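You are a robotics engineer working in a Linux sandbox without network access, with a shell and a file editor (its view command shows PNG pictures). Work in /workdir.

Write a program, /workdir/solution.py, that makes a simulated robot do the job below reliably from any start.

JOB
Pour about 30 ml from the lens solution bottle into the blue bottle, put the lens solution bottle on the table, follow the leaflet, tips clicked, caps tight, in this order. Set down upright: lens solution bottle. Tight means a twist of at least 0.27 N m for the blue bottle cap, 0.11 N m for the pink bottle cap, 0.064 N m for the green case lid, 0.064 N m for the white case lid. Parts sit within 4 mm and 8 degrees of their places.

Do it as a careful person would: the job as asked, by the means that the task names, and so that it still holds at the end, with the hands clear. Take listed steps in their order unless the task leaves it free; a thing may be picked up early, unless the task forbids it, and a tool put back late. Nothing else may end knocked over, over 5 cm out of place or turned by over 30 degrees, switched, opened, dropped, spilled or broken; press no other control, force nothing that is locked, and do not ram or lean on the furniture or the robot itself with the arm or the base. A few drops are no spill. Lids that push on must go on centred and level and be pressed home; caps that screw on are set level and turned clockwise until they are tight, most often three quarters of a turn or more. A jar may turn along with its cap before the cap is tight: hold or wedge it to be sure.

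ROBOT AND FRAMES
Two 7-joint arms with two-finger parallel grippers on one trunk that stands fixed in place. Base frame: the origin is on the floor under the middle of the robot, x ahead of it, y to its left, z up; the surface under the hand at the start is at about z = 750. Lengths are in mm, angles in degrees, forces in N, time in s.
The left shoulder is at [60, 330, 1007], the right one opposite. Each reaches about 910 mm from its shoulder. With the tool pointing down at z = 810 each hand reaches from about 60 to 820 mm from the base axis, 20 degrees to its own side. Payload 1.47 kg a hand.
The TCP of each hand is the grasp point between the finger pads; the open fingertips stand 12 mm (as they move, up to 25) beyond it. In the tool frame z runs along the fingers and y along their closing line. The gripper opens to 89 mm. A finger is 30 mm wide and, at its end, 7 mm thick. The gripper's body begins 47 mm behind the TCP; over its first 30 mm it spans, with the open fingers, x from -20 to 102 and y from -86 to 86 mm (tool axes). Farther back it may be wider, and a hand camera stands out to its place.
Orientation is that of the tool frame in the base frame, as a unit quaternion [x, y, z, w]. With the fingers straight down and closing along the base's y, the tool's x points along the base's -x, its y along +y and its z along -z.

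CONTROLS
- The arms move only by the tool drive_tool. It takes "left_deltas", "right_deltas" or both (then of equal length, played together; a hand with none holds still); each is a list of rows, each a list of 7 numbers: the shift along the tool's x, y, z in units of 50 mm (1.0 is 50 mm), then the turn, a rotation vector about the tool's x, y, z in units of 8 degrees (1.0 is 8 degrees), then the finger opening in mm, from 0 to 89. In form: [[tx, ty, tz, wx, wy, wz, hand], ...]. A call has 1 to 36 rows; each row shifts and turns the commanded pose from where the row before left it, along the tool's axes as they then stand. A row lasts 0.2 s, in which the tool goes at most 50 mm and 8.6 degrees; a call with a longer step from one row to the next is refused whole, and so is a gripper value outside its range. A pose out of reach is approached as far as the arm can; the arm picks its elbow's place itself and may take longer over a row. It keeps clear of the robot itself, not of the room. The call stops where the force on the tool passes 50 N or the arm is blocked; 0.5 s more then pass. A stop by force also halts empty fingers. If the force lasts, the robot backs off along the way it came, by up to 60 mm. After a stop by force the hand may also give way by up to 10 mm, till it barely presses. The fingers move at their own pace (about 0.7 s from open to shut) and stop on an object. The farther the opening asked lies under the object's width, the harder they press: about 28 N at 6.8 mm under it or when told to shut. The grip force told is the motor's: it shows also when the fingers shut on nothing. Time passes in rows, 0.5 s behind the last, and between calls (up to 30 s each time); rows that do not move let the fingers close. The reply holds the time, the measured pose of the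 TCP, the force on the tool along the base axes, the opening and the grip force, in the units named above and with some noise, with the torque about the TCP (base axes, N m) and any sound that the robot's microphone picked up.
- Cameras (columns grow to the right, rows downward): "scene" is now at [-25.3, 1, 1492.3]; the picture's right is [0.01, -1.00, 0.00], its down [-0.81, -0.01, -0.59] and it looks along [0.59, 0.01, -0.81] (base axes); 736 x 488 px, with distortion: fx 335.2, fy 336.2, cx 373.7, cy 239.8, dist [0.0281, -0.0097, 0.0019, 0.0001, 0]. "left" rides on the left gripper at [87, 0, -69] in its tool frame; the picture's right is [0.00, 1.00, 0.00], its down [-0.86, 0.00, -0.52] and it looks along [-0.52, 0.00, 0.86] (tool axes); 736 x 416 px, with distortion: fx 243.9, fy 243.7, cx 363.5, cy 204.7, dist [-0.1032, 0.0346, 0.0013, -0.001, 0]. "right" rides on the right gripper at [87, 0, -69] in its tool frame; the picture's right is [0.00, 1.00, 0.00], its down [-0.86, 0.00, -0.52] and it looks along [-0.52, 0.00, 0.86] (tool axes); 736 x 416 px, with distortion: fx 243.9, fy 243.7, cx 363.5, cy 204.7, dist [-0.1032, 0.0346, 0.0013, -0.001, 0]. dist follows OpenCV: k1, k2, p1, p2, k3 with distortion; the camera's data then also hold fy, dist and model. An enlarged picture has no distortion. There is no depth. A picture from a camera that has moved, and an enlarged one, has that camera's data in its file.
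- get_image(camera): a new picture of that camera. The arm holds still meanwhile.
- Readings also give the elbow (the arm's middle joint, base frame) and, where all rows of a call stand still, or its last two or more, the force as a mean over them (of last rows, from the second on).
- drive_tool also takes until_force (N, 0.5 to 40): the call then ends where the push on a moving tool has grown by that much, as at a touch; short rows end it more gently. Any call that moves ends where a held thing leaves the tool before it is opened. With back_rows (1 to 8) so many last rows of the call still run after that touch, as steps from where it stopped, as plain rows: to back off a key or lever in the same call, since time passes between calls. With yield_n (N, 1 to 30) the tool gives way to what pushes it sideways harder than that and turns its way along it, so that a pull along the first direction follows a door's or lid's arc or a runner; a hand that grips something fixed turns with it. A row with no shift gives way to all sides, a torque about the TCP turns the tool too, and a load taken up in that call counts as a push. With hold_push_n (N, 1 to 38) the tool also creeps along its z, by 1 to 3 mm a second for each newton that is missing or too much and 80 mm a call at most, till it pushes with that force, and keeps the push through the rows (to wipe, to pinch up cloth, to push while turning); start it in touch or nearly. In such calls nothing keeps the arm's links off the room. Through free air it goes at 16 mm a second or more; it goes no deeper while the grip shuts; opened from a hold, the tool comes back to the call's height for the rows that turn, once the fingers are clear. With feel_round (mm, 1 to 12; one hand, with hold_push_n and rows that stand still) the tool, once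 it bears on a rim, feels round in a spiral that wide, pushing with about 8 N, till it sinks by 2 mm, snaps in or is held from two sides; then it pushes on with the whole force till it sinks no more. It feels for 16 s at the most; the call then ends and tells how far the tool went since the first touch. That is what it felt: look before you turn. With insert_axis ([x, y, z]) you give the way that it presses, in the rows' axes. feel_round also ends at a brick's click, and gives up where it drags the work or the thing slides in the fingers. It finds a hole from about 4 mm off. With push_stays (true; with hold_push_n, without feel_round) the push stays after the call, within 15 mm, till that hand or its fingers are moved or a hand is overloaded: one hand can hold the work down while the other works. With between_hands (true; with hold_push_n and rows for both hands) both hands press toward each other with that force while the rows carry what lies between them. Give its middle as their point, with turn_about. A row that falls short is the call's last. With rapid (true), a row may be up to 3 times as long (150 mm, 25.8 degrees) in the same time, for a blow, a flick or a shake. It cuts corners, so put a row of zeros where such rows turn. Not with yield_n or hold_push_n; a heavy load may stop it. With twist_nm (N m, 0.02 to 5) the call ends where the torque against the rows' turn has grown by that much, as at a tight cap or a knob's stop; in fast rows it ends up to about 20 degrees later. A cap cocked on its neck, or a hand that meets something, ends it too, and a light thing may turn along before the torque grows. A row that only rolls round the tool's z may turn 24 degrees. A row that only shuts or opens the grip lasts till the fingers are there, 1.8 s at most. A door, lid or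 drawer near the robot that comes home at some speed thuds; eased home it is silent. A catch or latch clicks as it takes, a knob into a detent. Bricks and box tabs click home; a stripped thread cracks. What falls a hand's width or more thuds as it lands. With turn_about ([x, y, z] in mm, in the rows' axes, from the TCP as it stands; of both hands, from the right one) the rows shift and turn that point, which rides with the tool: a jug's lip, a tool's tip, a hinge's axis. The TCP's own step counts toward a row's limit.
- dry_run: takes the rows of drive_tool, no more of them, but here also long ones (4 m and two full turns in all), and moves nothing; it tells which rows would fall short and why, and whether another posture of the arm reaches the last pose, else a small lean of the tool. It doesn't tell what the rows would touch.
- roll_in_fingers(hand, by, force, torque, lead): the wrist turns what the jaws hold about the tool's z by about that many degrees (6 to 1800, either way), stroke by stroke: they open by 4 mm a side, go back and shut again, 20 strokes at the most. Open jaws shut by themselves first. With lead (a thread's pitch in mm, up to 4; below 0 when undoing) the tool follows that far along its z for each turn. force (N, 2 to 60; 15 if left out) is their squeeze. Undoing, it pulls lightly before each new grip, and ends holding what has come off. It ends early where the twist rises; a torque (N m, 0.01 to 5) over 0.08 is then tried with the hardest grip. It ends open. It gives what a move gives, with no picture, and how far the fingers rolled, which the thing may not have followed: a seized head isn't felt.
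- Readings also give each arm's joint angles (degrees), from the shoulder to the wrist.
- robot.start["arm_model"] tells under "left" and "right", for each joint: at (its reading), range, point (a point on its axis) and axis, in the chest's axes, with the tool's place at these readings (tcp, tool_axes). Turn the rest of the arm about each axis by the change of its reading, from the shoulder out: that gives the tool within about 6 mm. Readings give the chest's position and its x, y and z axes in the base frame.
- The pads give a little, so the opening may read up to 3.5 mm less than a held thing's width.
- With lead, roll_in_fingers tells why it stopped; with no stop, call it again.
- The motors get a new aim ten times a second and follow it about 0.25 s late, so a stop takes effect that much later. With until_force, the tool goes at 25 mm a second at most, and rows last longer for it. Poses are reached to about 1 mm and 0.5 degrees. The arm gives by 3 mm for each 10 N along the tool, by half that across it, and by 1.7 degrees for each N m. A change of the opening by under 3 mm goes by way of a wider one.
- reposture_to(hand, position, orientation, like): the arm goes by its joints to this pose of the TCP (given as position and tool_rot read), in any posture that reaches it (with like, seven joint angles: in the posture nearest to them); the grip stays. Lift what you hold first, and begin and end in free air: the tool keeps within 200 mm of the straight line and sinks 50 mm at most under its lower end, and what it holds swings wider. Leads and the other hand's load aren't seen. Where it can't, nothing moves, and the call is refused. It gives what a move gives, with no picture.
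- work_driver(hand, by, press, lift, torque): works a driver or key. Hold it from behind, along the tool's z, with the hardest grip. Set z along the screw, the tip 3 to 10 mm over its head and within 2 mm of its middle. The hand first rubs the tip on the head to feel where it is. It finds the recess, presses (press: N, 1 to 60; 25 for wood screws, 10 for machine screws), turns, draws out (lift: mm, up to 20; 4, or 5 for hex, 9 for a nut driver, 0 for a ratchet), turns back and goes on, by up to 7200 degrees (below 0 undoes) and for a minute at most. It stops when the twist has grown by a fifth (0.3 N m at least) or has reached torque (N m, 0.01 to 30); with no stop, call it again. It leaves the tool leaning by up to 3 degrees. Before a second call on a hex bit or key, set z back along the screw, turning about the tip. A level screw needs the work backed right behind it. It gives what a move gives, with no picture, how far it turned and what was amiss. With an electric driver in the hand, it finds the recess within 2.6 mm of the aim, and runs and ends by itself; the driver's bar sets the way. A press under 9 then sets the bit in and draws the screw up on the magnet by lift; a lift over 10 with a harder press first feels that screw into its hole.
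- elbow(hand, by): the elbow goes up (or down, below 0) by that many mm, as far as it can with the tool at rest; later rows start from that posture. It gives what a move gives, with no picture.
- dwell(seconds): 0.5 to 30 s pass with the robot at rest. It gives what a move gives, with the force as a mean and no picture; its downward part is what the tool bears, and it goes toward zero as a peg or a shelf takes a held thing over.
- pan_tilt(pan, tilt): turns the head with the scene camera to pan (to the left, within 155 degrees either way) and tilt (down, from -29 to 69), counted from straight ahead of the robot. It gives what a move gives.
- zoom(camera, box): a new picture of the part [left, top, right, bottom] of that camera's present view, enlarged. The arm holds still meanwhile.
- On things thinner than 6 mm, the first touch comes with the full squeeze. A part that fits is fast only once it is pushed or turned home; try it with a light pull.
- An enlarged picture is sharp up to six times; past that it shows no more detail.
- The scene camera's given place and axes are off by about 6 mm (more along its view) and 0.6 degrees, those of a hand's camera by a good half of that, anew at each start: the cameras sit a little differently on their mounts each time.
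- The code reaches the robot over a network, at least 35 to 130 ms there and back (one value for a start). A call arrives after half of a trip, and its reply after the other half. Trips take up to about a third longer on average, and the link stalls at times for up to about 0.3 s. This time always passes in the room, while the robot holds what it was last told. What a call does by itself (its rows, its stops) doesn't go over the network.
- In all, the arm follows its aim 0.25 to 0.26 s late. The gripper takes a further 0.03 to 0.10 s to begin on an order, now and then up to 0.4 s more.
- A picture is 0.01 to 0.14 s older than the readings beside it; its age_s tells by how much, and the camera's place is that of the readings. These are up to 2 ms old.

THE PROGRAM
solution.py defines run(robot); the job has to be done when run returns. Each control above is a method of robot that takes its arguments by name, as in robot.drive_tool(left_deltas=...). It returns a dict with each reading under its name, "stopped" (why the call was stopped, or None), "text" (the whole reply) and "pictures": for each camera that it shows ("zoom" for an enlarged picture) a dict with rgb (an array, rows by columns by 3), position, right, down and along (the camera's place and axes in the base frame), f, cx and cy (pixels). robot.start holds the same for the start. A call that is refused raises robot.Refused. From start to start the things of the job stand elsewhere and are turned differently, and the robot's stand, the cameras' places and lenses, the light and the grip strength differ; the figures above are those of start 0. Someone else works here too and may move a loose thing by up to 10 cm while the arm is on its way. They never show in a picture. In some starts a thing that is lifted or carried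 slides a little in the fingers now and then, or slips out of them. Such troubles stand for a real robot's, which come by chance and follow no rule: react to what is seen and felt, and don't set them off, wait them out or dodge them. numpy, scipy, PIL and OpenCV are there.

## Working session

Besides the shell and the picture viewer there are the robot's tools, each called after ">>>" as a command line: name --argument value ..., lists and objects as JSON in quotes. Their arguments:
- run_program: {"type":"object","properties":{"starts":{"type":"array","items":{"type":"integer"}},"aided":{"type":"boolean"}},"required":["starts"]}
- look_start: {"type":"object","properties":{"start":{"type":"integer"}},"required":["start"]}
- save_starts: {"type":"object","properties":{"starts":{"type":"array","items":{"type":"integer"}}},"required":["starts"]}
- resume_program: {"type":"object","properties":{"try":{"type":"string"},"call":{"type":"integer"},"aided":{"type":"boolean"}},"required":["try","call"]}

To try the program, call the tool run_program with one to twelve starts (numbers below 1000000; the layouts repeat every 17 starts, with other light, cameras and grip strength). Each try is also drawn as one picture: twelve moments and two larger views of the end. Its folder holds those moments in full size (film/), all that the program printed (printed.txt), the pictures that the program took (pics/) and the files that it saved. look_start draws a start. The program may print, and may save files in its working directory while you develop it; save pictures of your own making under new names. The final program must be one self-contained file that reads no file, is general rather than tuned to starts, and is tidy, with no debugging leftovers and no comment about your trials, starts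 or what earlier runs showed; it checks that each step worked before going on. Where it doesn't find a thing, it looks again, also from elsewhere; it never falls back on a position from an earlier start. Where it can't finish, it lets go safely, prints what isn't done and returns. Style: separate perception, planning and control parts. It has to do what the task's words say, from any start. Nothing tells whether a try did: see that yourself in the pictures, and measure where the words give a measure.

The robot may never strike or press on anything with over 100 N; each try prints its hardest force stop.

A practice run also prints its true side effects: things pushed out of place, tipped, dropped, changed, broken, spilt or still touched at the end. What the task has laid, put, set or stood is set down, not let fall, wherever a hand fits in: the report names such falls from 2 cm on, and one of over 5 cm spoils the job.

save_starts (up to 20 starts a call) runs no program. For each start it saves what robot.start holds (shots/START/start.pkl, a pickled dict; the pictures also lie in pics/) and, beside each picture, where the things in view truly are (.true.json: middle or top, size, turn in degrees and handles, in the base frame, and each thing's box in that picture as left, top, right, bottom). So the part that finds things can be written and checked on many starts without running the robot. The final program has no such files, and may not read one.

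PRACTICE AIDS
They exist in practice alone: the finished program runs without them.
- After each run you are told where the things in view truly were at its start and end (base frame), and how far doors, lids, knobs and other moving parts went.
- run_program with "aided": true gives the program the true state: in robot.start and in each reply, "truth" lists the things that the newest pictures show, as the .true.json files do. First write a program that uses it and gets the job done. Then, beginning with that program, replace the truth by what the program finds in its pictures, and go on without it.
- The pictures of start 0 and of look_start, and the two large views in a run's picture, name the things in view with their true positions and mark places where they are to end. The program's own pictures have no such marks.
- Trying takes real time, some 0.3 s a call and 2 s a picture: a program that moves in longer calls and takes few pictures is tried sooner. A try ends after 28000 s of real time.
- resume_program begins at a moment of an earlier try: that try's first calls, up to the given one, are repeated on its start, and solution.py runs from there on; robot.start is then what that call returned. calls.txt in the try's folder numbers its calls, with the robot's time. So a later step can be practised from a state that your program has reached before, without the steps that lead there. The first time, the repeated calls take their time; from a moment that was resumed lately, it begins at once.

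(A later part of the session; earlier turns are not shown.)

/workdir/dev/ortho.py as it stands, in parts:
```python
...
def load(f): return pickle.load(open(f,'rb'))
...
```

```bash
cd /workdir && cat dev/mimic.py dev/kin.py dev/env.py dev/probe.sh dev/dbg.py dev/pk.py
```

```text
import sys,pickle;sys.path.insert(0,'dev')
exec(open('src/a_geometry.py').read())
from kin import K
np.set_printoptions(precision=1,suppress=True,linewidth=200)
log=pickle.load(open('runs/026_start6/joints.pk','rb'))
for l in log:
    if l[1]=='still':print(np.array(l[3])-l[2])
def jac(k,q):
    p,R,P,A=k.fk(q);return p,R,np.vstack([np.cross(A,p-P).T/300,A.T])
def track(k,q,a,b,W,gain=0,rest=None,n=8):
    q=np.array(q,float)
    for s in np.linspace(0,1,n+1)[1:]:
        g=a.toward(b,s)
        for it in range(2):
            p,R,J=jac(k,q);e=np.r_[(g.p-p)/300,Rotation.from_matrix(g.R@R.T).as_rotvec()]
            Ji=(W[:,None]*J.T)@np.linalg.inv(J@(W[:,None]*J.T)+1e-4*np.eye(6))
            q+=np.degrees(Ji@e)
    return q
for l in log:
    if l[1]=='move' and l[6]:
        k=K[l[0]];q=track(k,l[2],Pose(*l[4]),Pose(*l[5]),np.ones(7))
        n=np.linalg.svd(jac(k,q)[2])[2][-1];n*=np.sign(n[2])
        print(l[0][0],np.array(l[2]),np.array(l[3])-l[2],'err',np.array(l[3])-q)
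import numpy as np,pickle
from scipy.spatial.transform import Rotation as Rot
d0=pickle.load(open('/workdir/shots/0/start.pkl','rb'))
def Rz(d): return Rot.from_euler('z',d,degrees=True).as_matrix()
def Ry(d): return Rot.from_euler('y',d,degrees=True).as_matrix()
def Rx(d): return Rot.from_euler('x',d,degrees=True).as_matrix()
DOWN=np.array([[-1,0,0],[0,1,0],[0,0,-1.]])
class Kin:
    def __init__(s,m):
        s.q0=np.array(m['at']);s.P=np.array(m['point'])+[0,0,1007];s.A=np.array(m['axis']);s.A/=np.linalg.norm(s.A,axis=1)[:,None]
        s.t=np.array(m['tcp'])+[0,0,1007];s.R=np.array(m['tool_axes']).T;s.rng=np.array(m['range'])
    def fk(s,q):
        R=np.eye(3);t=np.zeros(3);Ps=[];As=[]
        Rs=Rot.from_rotvec(s.A*np.radians(np.array(q)-s.q0)[:,None]).as_matrix()
        for i in range(7):
            Ps.append(R@s.P[i]+t);As.append(R@s.A[i])
            t=t+R@(s.P[i]-Rs[i]@s.P[i]);R=R@Rs[i]
        return R@s.t+t,R@s.R,np.array(Ps),np.array(As)
K={h:Kin(d0['arm_model'][h]) for h in('left','right')}
if __name__=='__main__':
    np.set_printoptions(precision=2,suppress=True)
    for h in K:
        print(h,*K[h].fk(np.zeros(7)),sep='\n')
    print(K['right'].fk([169.6, -107.1, -11.1, 109.0, -82.6, 155.5, -175.4])[0],[427.2, -186.6, 1087.4])
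    print(K['left'].fk([50.2, -9.4, -20.6, 129.0, -3.8, 59.8, -148.3])[0],[427.0, 129.8, 952.2])
    for s in range(17):
        d=pickle.load(open(f'/workdir/shots/{s}/start.pkl','rb'))
        print(s,*[K[h].fk(d[h+'_joint angles'])[0]-d[h+'_position'] for h in K],d['left_joint angles'],d['right_joint angles'])
import sys,glob,time,pickle;sys.path.insert(0,'/workdir/dev')
for _f in sorted(glob.glob('/workdir/src/*.py')): exec(compile(open(_f).read(),_f,'exec'))
from pk import loadpk,tile
np.set_printoptions(precision=2,suppress=True,linewidth=200)
TN={'caddy':'travel caddy','case':'twin case','lens bottle':'lens solution bottle','blue bottle':'blue bottle','pink bottle':'pink bottle','blue cap':'blue bottle cap','pink cap':'pink bottle cap','blue tip':'blue dropper tip','pink tip':'pink dropper tip','green lid':'green case lid','white lid':'white case lid'}
def mkview(f,cam):
    p=loadpk(f) if isinstance(f,str) else f
    sp=None
    if p.get('tcp') is not None and 'width' in p:
        c,r=hand_spheres(p['width']);sp=(p['tcp']+c@p['R'].T,r)
    v=View(p,cam,sp);v.pk=p;return v
def true_thing(name,T):
    t=T[TN[name]];return Thing.named(name,[*t['centre'][:2],t['foot_top_z'][0]],rot_z(t['yaw']+(90 if name in('caddy',) else 0)*0))
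def draw(view,things,s=1,meas=True,reach=1.5):
    im=cv2.resize(view.rgb,None,fx=s,fy=s,interpolation=cv2.INTER_CUBIC)
    h=cv2.resize(view.hidden,None,fx=s,fy=s,interpolation=cv2.INTER_NEAREST)>0
    im[h]=im[h]//2+np.array([40,40,0],np.uint8)
    for t in things:
        for P,N,_ in edges_of(t,view):
            for u in (view.project(P)+.5)*s-.5: cv2.circle(im,(int(round(u[0])),int(round(u[1]))),1,(255,255,0),-1)
        if meas:
            P,N,m,w=measure_edges(t,view,reach)
            if len(P):
                for u,ww in zip((view.project(P+N*m[:,None])+.5)*s-.5,w): cv2.circle(im,(int(round(u[0])),int(round(u[1]))),1,(0,255,255) if ww>.6 else (255,0,0),-1)
    return im
def crop(view,thing,im,s=1,half=None):
    u=view.project(thing.middle)*s;h=int((half or max(thing.shape.radius,thing.shape.height/2)*1.35+4)/view.pixel_size(thing.middle)*s)
    return cv2.resize(cv2.getRectSubPix(im,(2*h,2*h),(float(u[0]),float(u[1]))),(400,400),interpolation=cv2.INTER_CUBIC)
#!/bin/bash
# usage: dev/probe.sh < body ; builds solution.py from src modules (without the job's run) + debug helpers + body
cd /workdir; cat $(ls src/*.py | grep -v z_) dev/dbg.py - > solution.py


import pickle,time
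np.set_printoptions(precision=2,suppress=True,linewidth=200)
SKIP=('time','left_','right_','chest','head')
def notes(rep): return [l.replace('the commanded pose','cp').replace('the force on the tool changed by as much as was asked','until').replace("now lies on the row's line, as far along as the tool got",'online') for l in rep['text'].split('\n') if not l.startswith(SKIP)]
def show(A,tag,q=False):
    r=A.reply
    print(tag,'t',r['time'],'p',A.p,'err',A.p-A.aim.p,turn_between(A.aim.R,A.R),'F',A.force,'M',A.moment,'w',A.width,r[A.name+'_grip_force'],r[A.name+'_joint angles'] if q else '',*notes(r))
def truth(rep,*names):
    T={t['name']:t for t in rep['truth']}
    for n in names:
        if n in T: print('   TRUTH',*[v for k,v in T[n].items() if k not in('box','size')])
        else: print('   TRUTH no',n)
    return T
CAMP=np.array([87,0,-69.]);CAMR=np.array([[0,1,0],[-.856,0,-.517],[-.517,0,.856]])
def save(pic,name):
    cv2.imwrite(name+'.png',pic['rgb'][:,:,::-1]); pickle.dump(pic,open(name+'.pkl','wb'))
def zoom(A,P,half,name):
    x=CAMR@(A.R.T@(np.array(P)-A.p)-CAMP)
    u=cv2.projectPoints(x[None],np.zeros(3),np.zeros(3),np.array([[243.9,0,363.5],[0,243.7,204.7],[0,0,1]]),np.array([-0.1032,0.0346,0.0013,-0.001,0]))[0][0,0]
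    h=half*243.9/x[2]
    b=np.clip([u[0]-h*1.3,u[1]-h,u[0]+h*1.3,u[1]+h],0,(736,416)*2)
    rep=A.robot.zoom(camera=A.name,box=[float(v) for v in b])
    save({**rep['pictures']['zoom'],'tcp':A.p,'R':A.R,'width':A.width},name);return rep
def dlook(P,d,heading,tilt): return pose_with(CAMP+d*CAMR[2],np.array(P,float),heading,tilt)
import pickle,cv2,numpy as np,glob,sys
def loadpk(f):
    p=pickle.load(open(f,'rb'))
    if p.get('rgb') is None: p['rgb']=cv2.imdecode(p['png'],1)[:,:,::-1].copy()
    return p
def tile(ims,cols,out='/workdir/pics/t.png',scale=1):
    if scale!=1: ims=[cv2.resize(i,None,fx=scale,fy=scale,interpolation=cv2.INTER_AREA if scale<1 else cv2.INTER_CUBIC) for i in ims]
    h=max(i.shape[0] for i in ims);w=max(i.shape[1] for i in ims)
    W=np.zeros((h*((len(ims)+cols-1)//cols),w*cols,3),np.uint8)
    for k,i in enumerate(ims): W[(k//cols)*h:(k//cols)*h+i.shape[0],(k%cols)*w:(k%cols)*w+i.shape[1]]=i
    cv2.imwrite(out,W[:,:,::-1])
if __name__=='__main__':
    tile([loadpk(f)['rgb'] for f in sys.argv[4:]],int(sys.argv[2]),'/workdir/pics/'+sys.argv[1]+'.png',float(sys.argv[3]))
POUR (run 012): left hand side grasp, camera ON TOP: Rg=Rz(az)@Ry(-(90-20))@DOWN@Rz(180), 72 above table; tip about closing axis; right cam watches at el 25. weight 2.95N, onset ~79deg, ~12ml/deg; slow flow dribbles back ~10mm along the neck. Level visible in blue bottle.
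dry_run reply text: 'every row is in reach' | 'left hand would fall short: ...'. drive: '<hand> hand out of reach' in text.
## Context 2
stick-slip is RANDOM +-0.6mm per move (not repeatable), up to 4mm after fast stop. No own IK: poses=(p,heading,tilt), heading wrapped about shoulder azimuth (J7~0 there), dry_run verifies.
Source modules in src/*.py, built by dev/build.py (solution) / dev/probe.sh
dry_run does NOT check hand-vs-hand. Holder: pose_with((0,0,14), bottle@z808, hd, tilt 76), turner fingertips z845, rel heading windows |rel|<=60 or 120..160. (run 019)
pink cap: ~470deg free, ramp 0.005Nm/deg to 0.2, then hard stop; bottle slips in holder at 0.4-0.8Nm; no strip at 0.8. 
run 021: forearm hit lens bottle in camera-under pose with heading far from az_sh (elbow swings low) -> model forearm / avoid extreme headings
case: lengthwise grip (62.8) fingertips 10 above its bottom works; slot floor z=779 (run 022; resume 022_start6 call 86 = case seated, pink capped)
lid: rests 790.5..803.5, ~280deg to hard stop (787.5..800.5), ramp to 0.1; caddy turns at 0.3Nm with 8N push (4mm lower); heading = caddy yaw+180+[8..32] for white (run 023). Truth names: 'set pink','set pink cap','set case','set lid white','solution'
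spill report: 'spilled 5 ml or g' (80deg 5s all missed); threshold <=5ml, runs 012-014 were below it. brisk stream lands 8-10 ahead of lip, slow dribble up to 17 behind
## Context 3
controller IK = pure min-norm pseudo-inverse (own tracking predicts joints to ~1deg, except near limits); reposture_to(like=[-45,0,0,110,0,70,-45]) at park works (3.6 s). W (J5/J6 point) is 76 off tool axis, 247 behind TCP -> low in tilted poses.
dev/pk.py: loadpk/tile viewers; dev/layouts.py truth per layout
```

```bash
cd /workdir && cat dev/layouts.py && python3 dev/layouts.py | head -120; ls runs; ls shots/0 shots/0/pics; cat dev/t4.py | head -60
```

```text
import json,glob,numpy as np
def things(s):
    T={}
    for f in glob.glob(f'/workdir/shots/{s}/pics/*.true.json')+glob.glob(f'/workdir/shots/{s+17}/pics/*.true.json'):
        for t in json.load(open(f))['things']: T.setdefault(t['name'],t)
    return T
NAMES=['lens solution bottle','travel caddy','blue bottle','pink bottle','blue dropper tip','pink dropper tip','blue bottle cap','pink bottle cap','twin case','green case lid','white case lid']
if __name__=='__main__':
    alln=set()
    for s in range(17):
        T=things(s);alln|=set(T)
        print(s,' '.join('%d,%d'%tuple(T[n]['centre'][:2])+('/%d'%T[n]['yaw'] if n in('travel caddy','twin case') else '') if n in T else '-' for n in NAMES),'|',[ (n[:7],t.get('centre',t.get('top')),t['yaw']) for n,t in T.items() if 'leaf' in n])
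    print(alln)
0 443,334 528,-57/166 518,91 376,-293 268,41 509,-278 377,160 450,-203 556,-181/-163 278,-46 418,-409 | []
1 431,258 382,-191/47 397,-56 318,31 285,139 443,-312 480,2 264,-352 557,-108/-14 556,-19 527,-242 | []
2 447,423 383,-11/97 367,107 443,-317 522,-73 296,-254 520,150 368,-167 526,-16/-19 342,243 545,46 | []
3 408,343 549,-150/91 417,-125 300,-69 423,246 443,0 461,191 373,-250 524,197/-84 577,-29 499,71 | []
4 367,255 543,-29/-93 365,-92 416,-226 554,-148 457,-357 435,130 291,-157 504,-285/67 392,-148 257,-61 | []
5 488,308 459,-80/85 366,-18 618,-169 463,62 352,-371 535,89 562,-224 571,181/160 474,165 431,-270 | []
6 385,372 317,-65/-118 511,87 496,-308 285,215 505,-194 515,146 332,-276 479,17/34 332,249 424,-104 | [('leaflet', [715.0, -70.0, 883.0], -94.0)]
7 445,311 368,-164/23 441,19 260,-314 268,18 363,-399 337,81 395,-322 555,-127/-86 339,-294 531,-269 | []
8 384,340 337,-72/15 279,136 286,61 556,91 477,-236 283,233 267,-216 529,210/132 499,78 339,-362 | []
9 443,310 366,-95/-92 421,6 342,108 512,-16 294,-271 269,-13 528,-247 532,-89/127 345,204 466,-160 | []
10 498,467 419,-11/-90 330,-29 318,73 274,206 345,-280 530,75 622,42 538,181/-45 577,-117 480,-249 | []
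11 523,463 444,57/161 607,362 657,90 398,156 606,-204 533,330 373,-184 625,189/127 604,-124 563,75 | []
12 534,370 426,-85/-130 593,122 537,-342 648,33 633,-299 557,191 611,-155 615,-66/-21 401,117 464,-310 | []
13 409,348 360,-129/-177 576,-11 438,4 291,199 383,-288 420,218 461,-349 523,-207/-169 324,-2 523,48 | []
14 398,319 353,-125/-91 263,9 253,-177 504,59 318,-241 536,6 295,-317 519,-135/-173 505,-306 446,-122 | []
15 442,316 380,-67/-16 332,-196 571,-245 335,44 524,-85 585,-143 318,-288 595,25/-105 319,136 425,-230 | []
16 449,402 283,-45/-88 318,138 459,85 496,216 354,-332 529,-61 536,53 548,-172/-2 444,167 377,128 | []
{'pink bottle cap', 'twin case', 'leaflet', 'table', 'lens solution bottle', 'lens solution bottle cap', 'cream work board', 'green case lid', 'blue dropper tip', 'blue bottle cap', 'pink dropper tip', 'lens solution bottle flip lid', 'blue bottle', 'travel caddy', 'pink bottle', 'white case lid'}
002_start6
003_start6
004_start6
005_start6
006_start6
007_start6
009_start6
010_start6
011_start6
012_start6
013_start6
014_start6
015_start6
016_start6
017_start6
018_start6
019_start6
020_start6
021_start6
022_start6
023_start6
024_start6
025_start0
025_start1
025_start10
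025_start2
025_start3
025_start4
026_start6
shots/0:
pics
start.pkl

shots/0/pics:
000_left.json
000_left.png
000_left.true.json
000_right.json
000_right.png
000_right.true.json
000_scene.json
000_scene.png
000_scene.true.json
exec(open('/workdir/dev/env.py').read())
CAM=pickle.load(open('dev/cams.pk','rb'))
def data(names):
  D=[]
  for name in names:
   for s in (2,10,0,1,4):
    for f in [f'runs/025_start{s}/p_{TN[name].replace(" ","_")}.pk'] if name!='lens bottle' else [f'runs/025_start{s}/l_{k}.pk' for k in(0,1,2)]:
     if not glob.glob(f) or (name,s)==('blue tip',10): continue
     p=loadpk(f);cam=Camera(*CAM[s,p['hand']]);v=mkview(p,cam)
     T={t['name']:t for t in p['truth']};t=true_thing(name,T).moved(vec(0,0,-.5))
     D.append([refine(search([t],[v],4,1),[v]),v,None])
  cam=Camera(vec(160,155,125))
  for f,name,xy in (('blue_bottle','blue bottle',(511,87)),('pink_bottle','pink bottle',(496,-308)),('pink_dropper_tip','pink tip',(505,-194))):
    if name in names:
      v=mkview(f'runs/004_start6/{f}_side.pkl',cam);D.append([refine(search([Thing.named(name,[*xy,758])],[v],10,1),[v]),v,None])
  return D
def opt(names,make,x):
    D=data(names);x=np.array(x,float);x0=x.copy()
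    def cost(x):
        c=0
        for t,v,m in D:
            t=replace(t,shape=replace(t.shape,solids=make(*x)));P,N,e,w=measure_edges(t,v,2.0)
            J=N[:,:2];d=robust_solve(J,e,w,.4,[9,9],np.zeros(2));e=e-J@d
            c+=np.sum(w**2*e*e/(e*e+.16))/np.sum(w**2)
        return c/len(D)+2e-4*np.sum((x-x0)**2)
    b=cost(x);print(b)
    for st in(1,1,1,.5,.5,.2,.2,.1):
        for i in range(len(x)):
            for d in(st,-st):
                y=x.copy();y[i]+=d;c=cost(y)
                if c<b: b,x=c,y;break
    print(names,b,x)
opt(['blue bottle','pink bottle'],lambda a,b,r,c,d,e,n,h:(turned((a,0),(r,b),(r,c),(d,e),(n,62)),turned((n,62),(n,h))),[15.5,3,18,52,16,58,12.1,76])
opt(['blue tip','pink tip'],lambda a,b,r,f0,f1,fr,n,m:(turned((a,0),(r,b),(r,7.5)),turned((fr,f0),(fr,f1)),turned((n,9.5),(n,17),(m,21),(2,23.6),(.8,24))),[8.5,2,9.8,8,9.5,12,5.9,4.4])
opt(['lens bottle'],lambda a,r,c,d,e,g,n:(turned((a,0),(r,3),(r,c),(30,d),(22,e),(11,g)),turned((n,g),(n,157))),[31,33.5,114,123,129,133,11.3])
```

```bash
cd /workdir && python3 -c "
import pickle,numpy as np
d=pickle.load(open('shots/0/start.pkl','rb'))
print(d.keys())
print(d['arm_model']['left'])
print(d['text'])
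print({k:{kk:(vv if kk!='rgb' else vv.shape) for kk,vv in v.items()} for k,v in d['pictures'].items()})
"; ls start0/pics
```

```text
dict_keys(['stopped', 'text', 'time', 'left_position', 'left_tool_rot', 'left_wrist_force', 'left_moment', 'left_width', 'left_grip_force', 'left_joint angles', 'left_elbow', 'right_position', 'right_tool_rot', 'right_wrist_force', 'right_moment', 'right_width', 'right_grip_force', 'right_joint angles', 'right_elbow', 'chest position', 'chest axes', 'head pan, tilt', 'pictures', 'arm_model'])
{'at': [48.58, -23.5, -13.22, 109.13, -5.24, 93.79, -143.94], 'range': [[-175.0, 175.0], [-116.0, 118.0], [-175.0, 175.0], [-3.0, 181.0], [-175.0, 175.0], [-95.0, 178.0], [-175.0, 175.0]], 'point': [[60.0, 330.0, 0.0], [60.0, 330.0, 0.0], [-17.3, 417.6, 268.7], [22.7, 390.4, 289.1], [299.0, 197.9, 388.7], [299.0, 197.9, 388.7], [360.4, 153.1, 291.7]], 'axis': [[0.0, 0.0, -1.0], [0.7498, 0.6616, 0.0], [0.2638, -0.299, -0.9171], [0.5912, 0.8013, -0.0912], [-0.8065, 0.5875, -0.0661], [0.5888, 0.8083, 0.0], [0.0, 0.0, 1.0]], 'slides': [False, False, False, False, False, False, False], 'tcp': [360.4, 153.1, 141.9], 'tool_axes': [[-1.0, 0.0002, 0.0], [0.0002, 1.0, 0.0], [0.0, 0.0, -1.0]]}
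time: 0.0
left_position: [360.6, 152.9, 1148.8]
left_tool_rot: [0.0, 1.0, 0.0, 0.0]
left_wrist_force: [1.1, 0.1, 0.6]
left_moment: [0.03, -0.04, 0.03]
left_width: 88.9
left_grip_force: 0.0
left_joint angles: [48.6, -23.5, -13.2, 109.1, -5.2, 93.8, -143.9]
left_elbow: [22.5, 390.3, 1296.0]
right_position: [361.3, -151.1, 1202.0]
right_tool_rot: [0.0, 1.0, 0.0, 0.0]
right_wrist_force: [-0.2, 0.4, 0.3]
right_moment: [0.0, -0.03, 0.01]
right_width: 88.6
right_grip_force: 0.1
right_joint angles: [65.1, -21.3, -24.4, 96.4, -8.8, 102.9, -139.8]
right_elbow: [54.3, -394.9, 1297.5]
chest position: [0.1, -0.1, 1007.0]
chest axes: [[1.0, -0.0002, 0.0], [0.0002, 1.0, 0.0], [0.0, 0.0, 1.0]]
head pan, tilt: [0.8, 53.8]
{'scene': {'position': array([-2.5300e+01,  1.0000e+00,  1.4923e+03]), 'right': array([ 0.0135, -0.9999,  0.    ]), 'down': array([-0.8071, -0.0109, -0.5903]), 'along': array([ 0.5903,  0.008 , -0.8072]), 'f': 335.2, 'cx': 373.7, 'cy': 239.8, 'fy': 336.2, 'dist': array([ 0.0281, -0.0097,  0.0019,  0.0001,  0.    ]), 'model': 'radial', 'age_s': 0.053, 'rgb': (488, 736, 3)}, 'right': {'position': array([ 275.9, -150.8, 1270.7]), 'right': array([ 0.    ,  1.    , -0.0011]), 'down': array([8.558e-01, 5.000e-04, 5.173e-01]), 'along': array([ 0.5173, -0.001 , -0.8558]), 'f': 243.9, 'cx': 363.5, 'cy': 204.7, 'fy': 243.7, 'dist': array([-0.1032,  0.0346,  0.0013, -0.001 ,  0.    ]), 'model': 'radial', 'age_s': 0.042, 'rgb': (416, 736, 3)}, 'left': {'position': array([ 272.7,  153.4, 1217.9]), 'right': array([ 1.0e-04,  1.0e+00, -1.1e-03]), 'down': array([8.56e-01, 4.00e-04, 5.17e-01]), 'along': array([ 0.517, -0.001, -0.856]), 'f': 243.9, 'cx': 363.5, 'cy': 204.7, 'fy': 243.7, 'dist': array([-0.1032,  0.0346,  0.0013, -0.001 ,  0.    ]), 'model': 'radial', 'age_s': 0.049, 'rgb':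 (416, 736, 3)}}
000_left.json
000_left.png
000_right.json
000_right.png
000_scene.json
000_scene.png
```

View /workdir/start0/pics/000_scene.png

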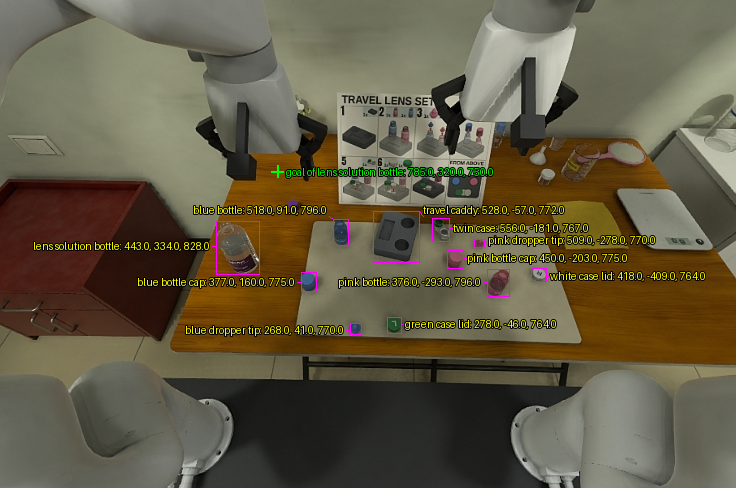

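```bash
cd /workdir && ls runs/025_start10 runs/012_start6 runs/014_start6 runs/023_start6 runs/019_start6; cat dev/t5.py; cat runs/025_start10/solution.py 2>/dev/null | tail -80
```

```text
runs/012_start6:
calls.txt
end.pkl
end.png
film.png
held.pkl
held.png
pouring.pkl
pouring.png
pre.pkl
pre.png
printed.txt
solution.py
v66.pkl
v66.png
v70.pkl
v70.png
v73.pkl
v73.png
v75.pkl
v75.png
v76.pkl
v76.png
v77.pkl
v77.png
v78.pkl
v78.png
v79.pkl
v79.png
v80.pkl
v80.png
v81.pkl
v81.png
v82.pkl
v82.png
v83.pkl
v83.png
w70.pkl
w70.png
w73.pkl
w73.png
w75.pkl
w75.png
w76.pkl
w76.png
w77.pkl
w77.png
w78.pkl
w78.png
w79.pkl
w79.png
w80.pkl
w80.png
w81.pkl
w81.png
w82.pkl
w82.png
w83.pkl
w83.png

runs/014_start6:
calls.txt
end.pkl
end.png
film
film.png
p00.pkl
p00.png
p01.pkl
p01.png
p02.pkl
p02.png
p03.pkl
p03.png
pics
printed.txt
solution.py

runs/019_start6:
calls.txt
film
film.png
pics
printed.txt
s0.pkl
s0.png
s3.pkl
s3.png
s6.pkl
s6.png
s9.pkl
s9.png
seat.pkl
seat.png
solution.py
t0.pkl
t0.png
t1.pkl
t1.png
t2.pkl
t2.png
t3.pkl
t3.png
t4.pkl
t4.png

runs/023_start6:
calls.txt
film
film.png
l_above.pkl
l_above.png
l_down.pkl
l_down.png
l_held.pkl
l_held.png
pics
printed.txt
s0.pkl
s0.png
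s3.pkl
s3.png
s6.pkl
s6.png
s9.pkl
s9.png
seat.pkl
seat.png
solution.py
t0.pkl
t0.png
t1.pkl
t1.png
t2.pkl
t2.png

runs/025_start10:
c_left0.pk
c_left1.pk
c_left2.pk
c_left3.pk
c_right0.pk
c_right1.pk
c_right2.pk
c_right3.pk
calls.txt
film
film.png
l_0.pk
l_1.pk
l_2.pk
p_blue_bottle.pk
p_blue_bottle_cap.pk
p_blue_dropper_tip.pk
p_green_case_lid.pk
p_pink_bottle.pk
p_pink_bottle_cap.pk
p_pink_dropper_tip.pk
p_twin_case.pk
p_white_case_lid.pk
pics
printed.txt
s_left0.pk
s_left1.pk
s_left2.pk
s_right0.pk
s_right1.pk
s_right2.pk
solution.py
exec(open('/workdir/dev/env.py').read())
ims=[];DBG=[]
for s in (0,1,2,3,4,10):
    cams={h:Camera() for h in SIDE};V=[];T={}
    for h in SIDE:
        vs=[mkview(f,cams[h]) for f in sorted(glob.glob(f'runs/025_start{s}/s_{h}*.pk'))]
        if vs: cams[h].board_colour=board_colour(vs)
        V+=vs
    for v in V: T.update({t['name']:t for t in v.pk['truth']})
    t0=time.time();W=find_workplace(V)
    print(s,len(V),'board',W.board.p,'%.1f %.2f'%(W.board.yaw,W.board.match),'leaf',W.leaflet.p,'%.1f %.2f'%(W.leaflet.yaw,W.leaflet.match),[(T[n]['centre'],T[n]['yaw']) for n in('cream work board','leaflet') if n in T],'%.1fs'%(time.time()-t0))
    o=[];t0=time.time()
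    for n in PARTS:
        t=find_part(n,V,W)
        if t is None: o.append(n+' NONE'+str(DBG[-1]));continue
        if n=='caddy':
            for h in SIDE:
                vs=[mkview(f,cams[h]) for f in sorted(glob.glob(f'runs/025_start{s}/c_{h}*.pk'))]
                if vs: calibrate(cams[h],vs,t)
        W.things[n]=t;tr=T[TN[n]]
        o.append('%s %.1f/%.2f%s%s'%(n,flat_distance(t.middle,tr['centre']),t.match,' LEAN%d yaw%d'%(t.lean,t.yaw) if t.lean>5 else '','' if t.shape.round else ' y%.0f'%wrap(t.yaw-tr['yaw']))+' '+' '.join('%.2f'%d[1] for d in sorted(DBG[-1],key=lambda d:-d[1])[:2]))
    print('  ',' | '.join(o),'%.1fs'%(time.time()-t0))
    if s in(4,10): ims+=[draw(V[1],[W.board,W.leaflet,*W.things.values()],1,False),cv2.cvtColor(cv2.resize(np.clip(W.bare*4,0,255).astype(np.uint8)[::-1,::-1],(736,324)),8)]
tile(ims,2)
        start = self.aim
        if self.follow([goal], speed=speed, ease=False, until_force=force):
            return False
        if not self.reply["stopped"]:
            raise Setback(f"the {self.name} arm cannot reach")
        line = unit(goal.p - start.p)
        self.aim = replace(goal, p=start.p + line * (line @ (self.p - start.p)))
        self.told_p, self.told_R, self.doubt = self.aim.p, self.aim.R, 0.3
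        return True

    def hold_still(self, count=3, **options):
        return self.drive([[0.0] * 6 + [float(self.opening)]] * count, **options)

    def grip(self, opening):
        self.opening = opening
        self.hold_still(2)
        return self.width


import pickle,time
np.set_printoptions(precision=2,suppress=True,linewidth=200)
SKIP=('time','left_','right_','chest','head')
def notes(rep): return [l.replace('the commanded pose','cp').replace('the force on the tool changed by as much as was asked','until').replace("now lies on the row's line, as far along as the tool got",'online') for l in rep['text'].split('\n') if not l.startswith(SKIP)]
def show(A,tag,q=False):
    r=A.reply
    print(tag,'t',r['time'],'p',A.p,'err',A.p-A.aim.p,turn_between(A.aim.R,A.R),'F',A.force,'M',A.moment,'w',A.width,r[A.name+'_grip_force'],r[A.name+'_joint angles'] if q else '',*notes(r))
def truth(rep,*names):
    T={t['name']:t for t in rep['truth']}
    for n in names:
        if n in T: print('   TRUTH',*[v for k,v in T[n].items() if k not in('box','size')])
        else: print('   TRUTH no',n)
    return T
CAMP=np.array([87,0,-69.]);CAMR=np.array([[0,1,0],[-.856,0,-.517],[-.517,0,.856]])
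def save(pic,name):
    cv2.imwrite(name+'.png',pic['rgb'][:,:,::-1]); pickle.dump(pic,open(name+'.pkl','wb'))
def zoom(A,P,half,name):
    x=CAMR@(A.R.T@(np.array(P)-A.p)-CAMP)
    u=cv2.projectPoints(x[None],np.zeros(3),np.zeros(3),np.array([[243.9,0,363.5],[0,243.7,204.7],[0,0,1]]),np.array([-0.1032,0.0346,0.0013,-0.001,0]))[0][0,0]
    h=half*243.9/x[2]
    b=np.clip([u[0]-h*1.3,u[1]-h,u[0]+h*1.3,u[1]+h],0,(736,416)*2)
    rep=A.robot.zoom(camera=A.name,box=[float(v) for v in b])
    save({**rep['pictures']['zoom'],'tcp':A.p,'R':A.R,'width':A.width},name);return rep
def dlook(P,d,heading,tilt): return pose_with(CAMP+d*CAMR[2],np.array(P,float),heading,tilt)
def keep(A,rep,key,name):
    pic=rep['pictures'][key]
    ok,buf=cv2.imencode('.png',pic['rgb'][:,:,::-1])
    pickle.dump({**pic,'rgb':None,'png':buf,'tcp':A.p,'R':A.R,'width':A.width,'hand':A.name,'truth':rep['truth']},open(name+'.pk','wb'))
def wide(A,name): 
    rep=A.robot.get_image(camera=A.name);keep(A,rep,A.name,name);return rep
def zm(A,P,half,name):
    x=CAMR@(A.R.T@(np.array(P)-A.p)-CAMP)
    u=cv2.projectPoints(x[None],np.zeros(3),np.zeros(3),np.array([[243.9,0,363.5],[0,243.7,204.7],[0,0,1]]),np.array([-0.1032,0.0346,0.0013,-0.001,0]))[0][0,0]
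    h=half*243.9/x[2]
    b=np.clip([u[0]-h*1.3,u[1]-h,u[0]+h*1.3,u[1]+h],0,(736,416)*2)
    keep(A,A.robot.zoom(camera=A.name,box=[float(v) for v in b]),'zoom',name)
def run(robot):
    t0=time.time()
    arms={n:Arm(robot,n) for n in('left','right')}
    T={t['name']:t for t in robot.start['truth']}
    park={n:Pose(vec(250,560*SIDE[n],1150),0) for n in arms}
    for n,A in arms.items(): A.move(Pose(vec(330,300*SIDE[n],1150),-60*SIDE[n]),park[n]);show(A,'park',1)
    for n,A in arms.items():
        for k,(x,y) in enumerate(((430,400),(450,130),(400,-130))):
            A.move(pose_with(CAMP,vec(x,y*SIDE[n],1180),0,31));T.update({t['name']:t for t in wide(A,'s_%s%d'%(n,k))['truth']})
        C=at_height(T['travel caddy']['centre'],786);az=azimuth(C-SHOULDER[n])
        for k,(dh,tilt,d) in enumerate(((-90,5,270),(0,50,260),(0,20,330),(90,5,270))):
            A.move(dlook(C,d,az+dh,tilt));zm(A,C,95,'c_%s%d'%(n,k));show(A,'cal',1)
        A.move(A.aim.at_height(1000))
        for name,t in T.items():
            if name.split()[0] in('blue','pink','green','white','twin') and (t['centre'][1]>-30)==(n=='left') and 'foot_top_z' in t and t['centre'][0]<680:
                P=np.array(t['centre']);top=t['foot_top_z'][1];az=azimuth(P-SHOULDER[n])
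                G=Pose(at_height(P,max(top,800)+50),az+(70 if az>0 else -70))
                A.move(G.at_height(950),G,opening=55 if name!='twin case' else 75);zm(A,P,(top-758)*.3+(30 if name!='twin case' else 45),'p_'+name.replace(' ','_'));A.move(G.at_height(950))
        if n=='left':
            P=np.array(T['lens solution bottle']['centre'])
            A.move(A.aim.at_height(1100))
            for k,(hd,tilt,d) in enumerate(((0,31,330),(-60,70,300),(-20,60,300))):
                A.move(dlook(P,d,hd,tilt),opening=89);zm(A,P,95,'l_%d'%k);show(A,'lens',1)
        A.move(A.aim.at_height(1100),park[n])
    print('real',time.time()-t0)
```

```bash
cd /workdir && python3 -c "
import json
d=json.load(open('shots/0/pics/000_scene.true.json'))
print([k for k in d]); 
for k in d:
    if k!='things': print(k,d[k])
for t in d['things']: print({k:v for k,v in t.items() if k!='box'})
"; grep -il goal -r shots/*/pics/*.json start0/pics/*.json | head; ls pics | head -50
```

```text
['time_s', 'things']
time_s 0.0
{'name': 'lens solution bottle', 'centre': [443.0, 334.0, 828.0], 'size': [67.0, 67.0, 157.0], 'yaw': -104.0, 'tilt': 0, 'foot_top_z': [750.0, 907.0]}
{'name': 'blue bottle', 'centre': [518.0, 91.0, 796.0], 'size': [36.0, 36.0, 76.0], 'yaw': 172.0, 'tilt': 0, 'foot_top_z': [758.0, 834.0]}
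{'name': 'table', 'top': [665.0, -20.0, 750.0], 'size': [860.0, 380.0], 'yaw': -90.0}
{'name': 'travel caddy', 'centre': [528.0, -57.0, 772.0], 'size': [136.0, 100.0, 28.0], 'yaw': 166.0, 'tilt': 0, 'foot_top_z': [758.0, 786.0]}
{'name': 'pink bottle', 'centre': [376.0, -293.0, 796.0], 'size': [36.0, 36.0, 76.0], 'yaw': -144.0, 'tilt': 0, 'foot_top_z': [758.0, 834.0]}
{'name': 'twin case', 'centre': [556.0, -181.0, 767.0], 'size': [68.0, 28.0, 18.0], 'yaw': -163.0, 'tilt': 0, 'foot_top_z': [758.0, 776.0]}
{'name': 'blue dropper tip', 'centre': [268.0, 41.0, 770.0], 'size': [24.0, 24.0, 24.0], 'yaw': -136.0, 'tilt': 0, 'foot_top_z': [758.0, 782.0]}
{'name': 'blue bottle cap', 'centre': [377.0, 160.0, 775.0], 'size': [32.0, 32.0, 34.0], 'yaw': -54.0, 'tilt': 0, 'foot_top_z': [758.0, 792.0]}
{'name': 'pink dropper tip', 'centre': [509.0, -278.0, 770.0], 'size': [24.0, 24.0, 24.0], 'yaw': -179.0, 'tilt': 0, 'foot_top_z': [758.0, 782.0]}
{'name': 'pink bottle cap', 'centre': [450.0, -203.0, 775.0], 'size': [32.0, 32.0, 34.0], 'yaw': 153.0, 'tilt': 0, 'foot_top_z': [758.0, 792.0]}
{'name': 'green case lid', 'centre': [278.0, -46.0, 764.0], 'size': [31.0, 31.0, 13.0], 'yaw': 96.0, 'tilt': 0, 'foot_top_z': [758.0, 771.0]}
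{'name': 'white case lid', 'centre': [418.0, -409.0, 764.0], 'size': [31.0, 31.0, 13.0], 'yaw': 57.0, 'tilt': 0, 'foot_top_z': [758.0, 771.0]}
a.png
b.png
c.png
m0.png
m1.png
m2.png
t.png
t2.png
```

```bash
cd /workdir && python3 -c "
import json,glob
for s in range(34):
    out=set()
    for f in sorted(glob.glob(f'shots/{s}/pics/*.true.json')):
        for t in json.load(open(f))['things']:
            if t['name'] in('table','leaflet','lens solution bottle','cream work board','lens solution bottle cap'): out.add(str((t['name'][-6:],t.get('top',t.get('centre')),t['size'] if t['name']=='table' else '',t['yaw'])))
    print(s,*sorted(out))
" | head -20; tail -30 runs/012_start6/printed.txt
```

```text
0 ('bottle', [443.0, 334.0, 828.0], '', -104.0) ('table', [665.0, -20.0, 750.0], [860.0, 380.0], -90.0)
1 (' board', [416.0, -172.0, 754.0], '', -93.0) ('bottle', [431.0, 258.0, 828.0], '', -125.0) ('table', [665.0, -70.0, 750.0], [860.0, 380.0], -90.0)
2 (' board', [411.0, -23.0, 754.0], '', -92.0) ('bottle', [447.0, 423.0, 828.0], '', 104.0) ('table', [665.0, 80.0, 750.0], [860.0, 380.0], -90.0)
3 ('bottle', [408.0, 343.0, 828.0], '', 0.0) ('table', [665.0, 30.0, 750.0], [860.0, 380.0], -90.0)
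4 (' board', [418.0, -164.0, 754.0], '', -91.0) ('bottle', [367.0, 255.0, 828.0], '', -132.0) ('table', [665.0, -70.0, 750.0], [860.0, 380.0], -90.0)
5 (' board', [476.0, -89.0, 754.0], '', -93.0) ('bottle', [488.0, 308.0, 828.0], '', 126.0) ('table', [715.0, -20.0, 750.0], [860.0, 380.0], -90.0)
6 (' board', [415.0, -55.0, 754.0], '', -89.0) ('bottle', [385.0, 372.0, 828.0], '', -132.0) ('eaflet', [715.0, -70.0, 883.0], '', -94.0) ('le cap', [523.0, 445.0, 759.0], '', -72.0) ('table', [665.0, 80.0, 750.0], [860.0, 380.0], -90.0)
7 (' board', [412.0, -171.0, 754.0], '', -88.0) ('bottle', [445.0, 311.0, 828.0], '', 167.0) ('table', [665.0, -20.0, 750.0], [860.0, 380.0], -90.0)
8 (' board', [429.0, -62.0, 754.0], '', -92.0) ('bottle', [384.0, 340.0, 828.0], '', -104.0) ('le cap', [584.0, 355.0, 759.0], '', -95.0) ('table', [665.0, 30.0, 750.0], [860.0, 380.0], -90.0)
9 (' board', [421.0, -97.0, 754.0], '', -92.0) ('bottle', [443.0, 310.0, 828.0], '', -44.0) ('table', [665.0, -20.0, 750.0], [860.0, 380.0], -90.0)
10 (' board', [474.0, -11.0, 754.0], '', -90.0) ('bottle', [498.0, 467.0, 828.0], '', 84.0) ('table', [715.0, 130.0, 750.0], [860.0, 380.0], -90.0)
11 ('bottle', [523.0, 463.0, 828.0], '', 23.0) ('table', [765.0, 130.0, 750.0], [860.0, 380.0], -90.0)
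12 ('bottle', [534.0, 370.0, 828.0], '', 122.0) ('table', [765.0, 30.0, 750.0], [860.0, 380.0], -90.0)
13 (' board', [426.0, -97.0, 754.0], '', -90.0) ('bottle', [409.0, 348.0, 828.0], '', -49.0) ('le cap', [570.0, 339.0, 759.0], '', -92.0) ('table', [665.0, 30.0, 750.0], [860.0, 380.0], -90.0)
14 (' board', [408.0, -126.0, 754.0], '', -91.0) ('bottle', [398.0, 319.0, 828.0], '', 125.0) ('table', [665.0, -20.0, 750.0], [860.0, 380.0], -90.0)
15 (' board', [477.0, -93.0, 754.0], '', -92.0) ('bottle', [442.0, 316.0, 828.0], '', 160.0) ('table', [715.0, -20.0, 750.0], [860.0, 380.0], -90.0)
16 (' board', [419.0, -40.0, 754.0], '', -93.0) ('bottle', [449.0, 402.0, 828.0], '', -180.0) ('table', [665.0, 80.0, 750.0], [860.0, 380.0], -90.0)
17 (' board', [416.0, -144.0, 754.0], '', -90.0) ('bottle', [443.0, 334.0, 828.0], '', -104.0) ('table', [665.0, -20.0, 750.0], [860.0, 380.0], -90.0)
18 (' board', [416.0, -172.0, 754.0], '', -93.0) ('bottle', [431.0, 258.0, 828.0], '', -125.0) ('table', [665.0, -70.0, 750.0], [860.0, 380.0], -90.0)
19 (' board', [411.0, -23.0, 754.0], '', -92.0) ('bottle', [447.0, 423.0, 828.0], '', 104.0) ('table', [665.0, 80.0, 750.0], [860.0, 380.0], -90.0)
   TRUTH blue bottle [511.0, 87.0, 796.0] 46.0 0 [758.0, 834.0]
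dw t 67.5 p [466.6 161.4 838.8] dcmd [-0.64 -0.68 -0.39] [-0.03  0.03  0.24] F [0.02, 0.1, -2.99] M [-0.04, -0.02, 0.01] w 65.2 28.2 q7 -38.6 []
t78 t 68.3 p [467.3 161.7 840.8] dcmd [ 0.08 -0.41  0.15] [-0.1  -0.01  0.24] F [-0.7, -1.1, -2.2] M [0.0, -0.06, 0.01] w 65.2 27.9 q7 -38.4 []
   TRUTH lens solution bottle [470.0, 157.0, 836.0] -141.0 78 [774.0, 898.0]
   TRUTH blue bottle [511.0, 87.0, 796.0] 46.0 0 [758.0, 834.0]
dw t 74.0 p [467.1 161.7 840.7] dcmd [-0.12 -0.41  0.05] [-0.11 -0.    0.14] F [-0.01, 0.04, -2.95] M [-0.07, -0.03, 0.0] w 65.2 28.2 q7 -38.4 []
t79 t 75.0 p [466.9 160.4 841.6] dcmd [-0.32 -1.72 -0.52] [-0.09  0.32  0.21] F [-0.6, -0.8, -2.4] M [-0.03, -0.01, 0.02] w 65.2 28.5 q7 -38.0 []
   TRUTH lens solution bottle [469.0, 156.0, 837.0] -142.0 79 [776.0, 898.0]
   TRUTH blue bottle [511.0, 87.0, 796.0] 46.0 0 [758.0, 834.0]
dw t 80.6 p [466.9 160.6 841.8] dcmd [-0.32 -1.52 -0.32] [-0.09  0.32  0.21] F [-0.04, -0.05, -3.07] M [-0.04, -0.02, 0.01] w 65.2 27.7 q7 -38.0 []
t80 t 81.5 p [465.9 160.3 843.2] dcmd [-1.33 -1.81 -0.38] [ 0.17 -0.05  0.17] F [-1.3, -0.2, -2.5] M [-0.03, 0.0, 0.0] w 65.2 28.3 q7 -36.9 []
   TRUTH lens solution bottle [468.0, 156.0, 838.0] -142.0 80 [779.0, 898.0]
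   TRUTH blue bottle [511.0, 87.0, 796.0] 46.0 0 [758.0, 834.0]
dw t 87.2 p [466.  160.4 843.2] dcmd [-1.23 -1.71 -0.38] [0.07 0.01 0.18] F [-0.03, 0.08, -2.95] M [-0.06, -0.02, 0.01] w 65.2 27.7 q7 -37.0 []
t81 t 88.2 p [466.6 161.  844.3] dcmd [-0.65 -1.07 -0.75] [-0.15 -0.06  0.13] F [-0.5, 0.5, -3.2] M [0.0, -0.04, -0.01] w 65.2 27.7 q7 -37.0 []
   TRUTH lens solution bottle [469.0, 157.0, 839.0] -143.0 81 [780.0, 898.0]
   TRUTH blue bottle [511.0, 87.0, 796.0] 46.0 0 [758.0, 834.0]
dw t 93.8 p [466.5 161.2 844.1] dcmd [-0.75 -0.87 -0.95] [-0.24 -0.01  0.24] F [-0.04, -0.05, -2.85] M [-0.03, -0.01, -0.01] w 65.2 27.9 q7 -37.0 []
t82 t 94.9 p [466.8 161.4 846.2] dcmd [-0.48 -0.61 -0.31] [-0.07  0.36  0.2 ] F [-0.9, 0.9, -2.6] M [-0.03, -0.01, 0.0] w 65.2 28.0 q7 -36.8 []
   TRUTH lens solution bottle [469.0, 157.0, 841.0] -144.0 82 [784.0, 898.0]
   TRUTH blue bottle [511.0, 87.0, 796.0] 46.0 0 [758.0, 834.0]
dw t 100.5 p [466.7 161.6 846.1] dcmd [-0.58 -0.41 -0.41] [-0.07  0.36  0.2 ] F [-0.02, 0.0, -2.74] M [-0.02, -0.05, 0.04] w 65.2 28.2 q7 -36.8 []
t83 t 101.3 p [465.4 160.3 847.6] dcmd [-1.93 -1.63 -0.38] [-0.12  0.22 -0.28] F [0.4, -0.6, -2.6] M [-0.03, -0.04, -0.02] w 65.2 27.3 q7 -36.5 []
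   TRUTH lens solution bottle [468.0, 156.0, 843.0] -145.0 83 [786.0, 899.0]
   TRUTH blue bottle [511.0, 87.0, 796.0] 46.0 0 [758.0, 834.0]
dw t 107.0 p [465.7 160.3 847.7] dcmd [-1.63 -1.63 -0.28] [-0.12  0.22 -0.28] F [0.07, 0.17, -2.62] M [-0.04, -0.04, -0.03] w 65.2 28.3 q7 -36.5 []
   q [61.3, 14.1, -36.8, 122.3, 1.2, 57.0, -36.5] [140.7, 247.2, 1282.5]
t66 t 108.9 p [468.6 160.4 849.7] dcmd [ 0.32  0.12 -0.53] [0.23 0.3  0.09] F [0.4, 0.2, -1.7] M [-0.02, -0.01, 0.0] w 65.2 27.7 q7 -43.8 []
lifted t 128.3 p [384.7 376.7 884. ] dcmd [ 0.68 -0.85 -0.05] [-0.01  0.13 -0.19] F [0.02, -0.04, -2.43] M [0.02, 0.0, -0.01] w 65.2 27.9 q7 -138.7 []
set t 131.9 p [384.6 377.1 824.4] dcmd [0. 0. 0.] [0. 0. 0.] F [-0.7, -0.6, -0.6] M [-0.01, -0.03, -0.02] w 65.2 28.4 q7 -140.4 ['stopped in row 8 (left hand): until; cp online']
```

>>> look_start --start 6

```text
time: 0.0
left_position: [392.1, 245.6, 1109.4]
left_tool_rot: [0.0, 1.0, 0.0, 0.0]
left_wrist_force: [-0.8, 0.1, -0.2]
left_moment: [-0.02, -0.01, 0.01]
left_width: 88.6
left_grip_force: 0.1
left_joint angles: [45.4, -28.4, -22.8, 117.8, -10.6, 88.7, -154.6]
left_elbow: [6.0, 412.0, 1289.5]
right_position: [384.0, -77.1, 1121.5]
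right_tool_rot: [0.0, 1.0, 0.0, 0.0]
right_wrist_force: [0.3, 0.5, 0.2]
right_moment: [0.01, 0.0, 0.03]
right_width: 89.1
right_grip_force: 0.1
right_joint angles: [39.3, -12.1, -1.1, 104.4, -0.2, 87.7, -141.8]
right_elbow: [55.8, -333.8, 1303.4]
chest position: [0.0, 0.1, 1007.0]
chest axes: [[1.0, -0.0002, 0.0], [0.0002, 1.0, 0.0], [0.0, 0.0, 1.0]]
pictures: runs/027_start6/pics/000_scene.png, runs/027_start6/pics/000_right.png, runs/027_start6/pics/000_left.png
```

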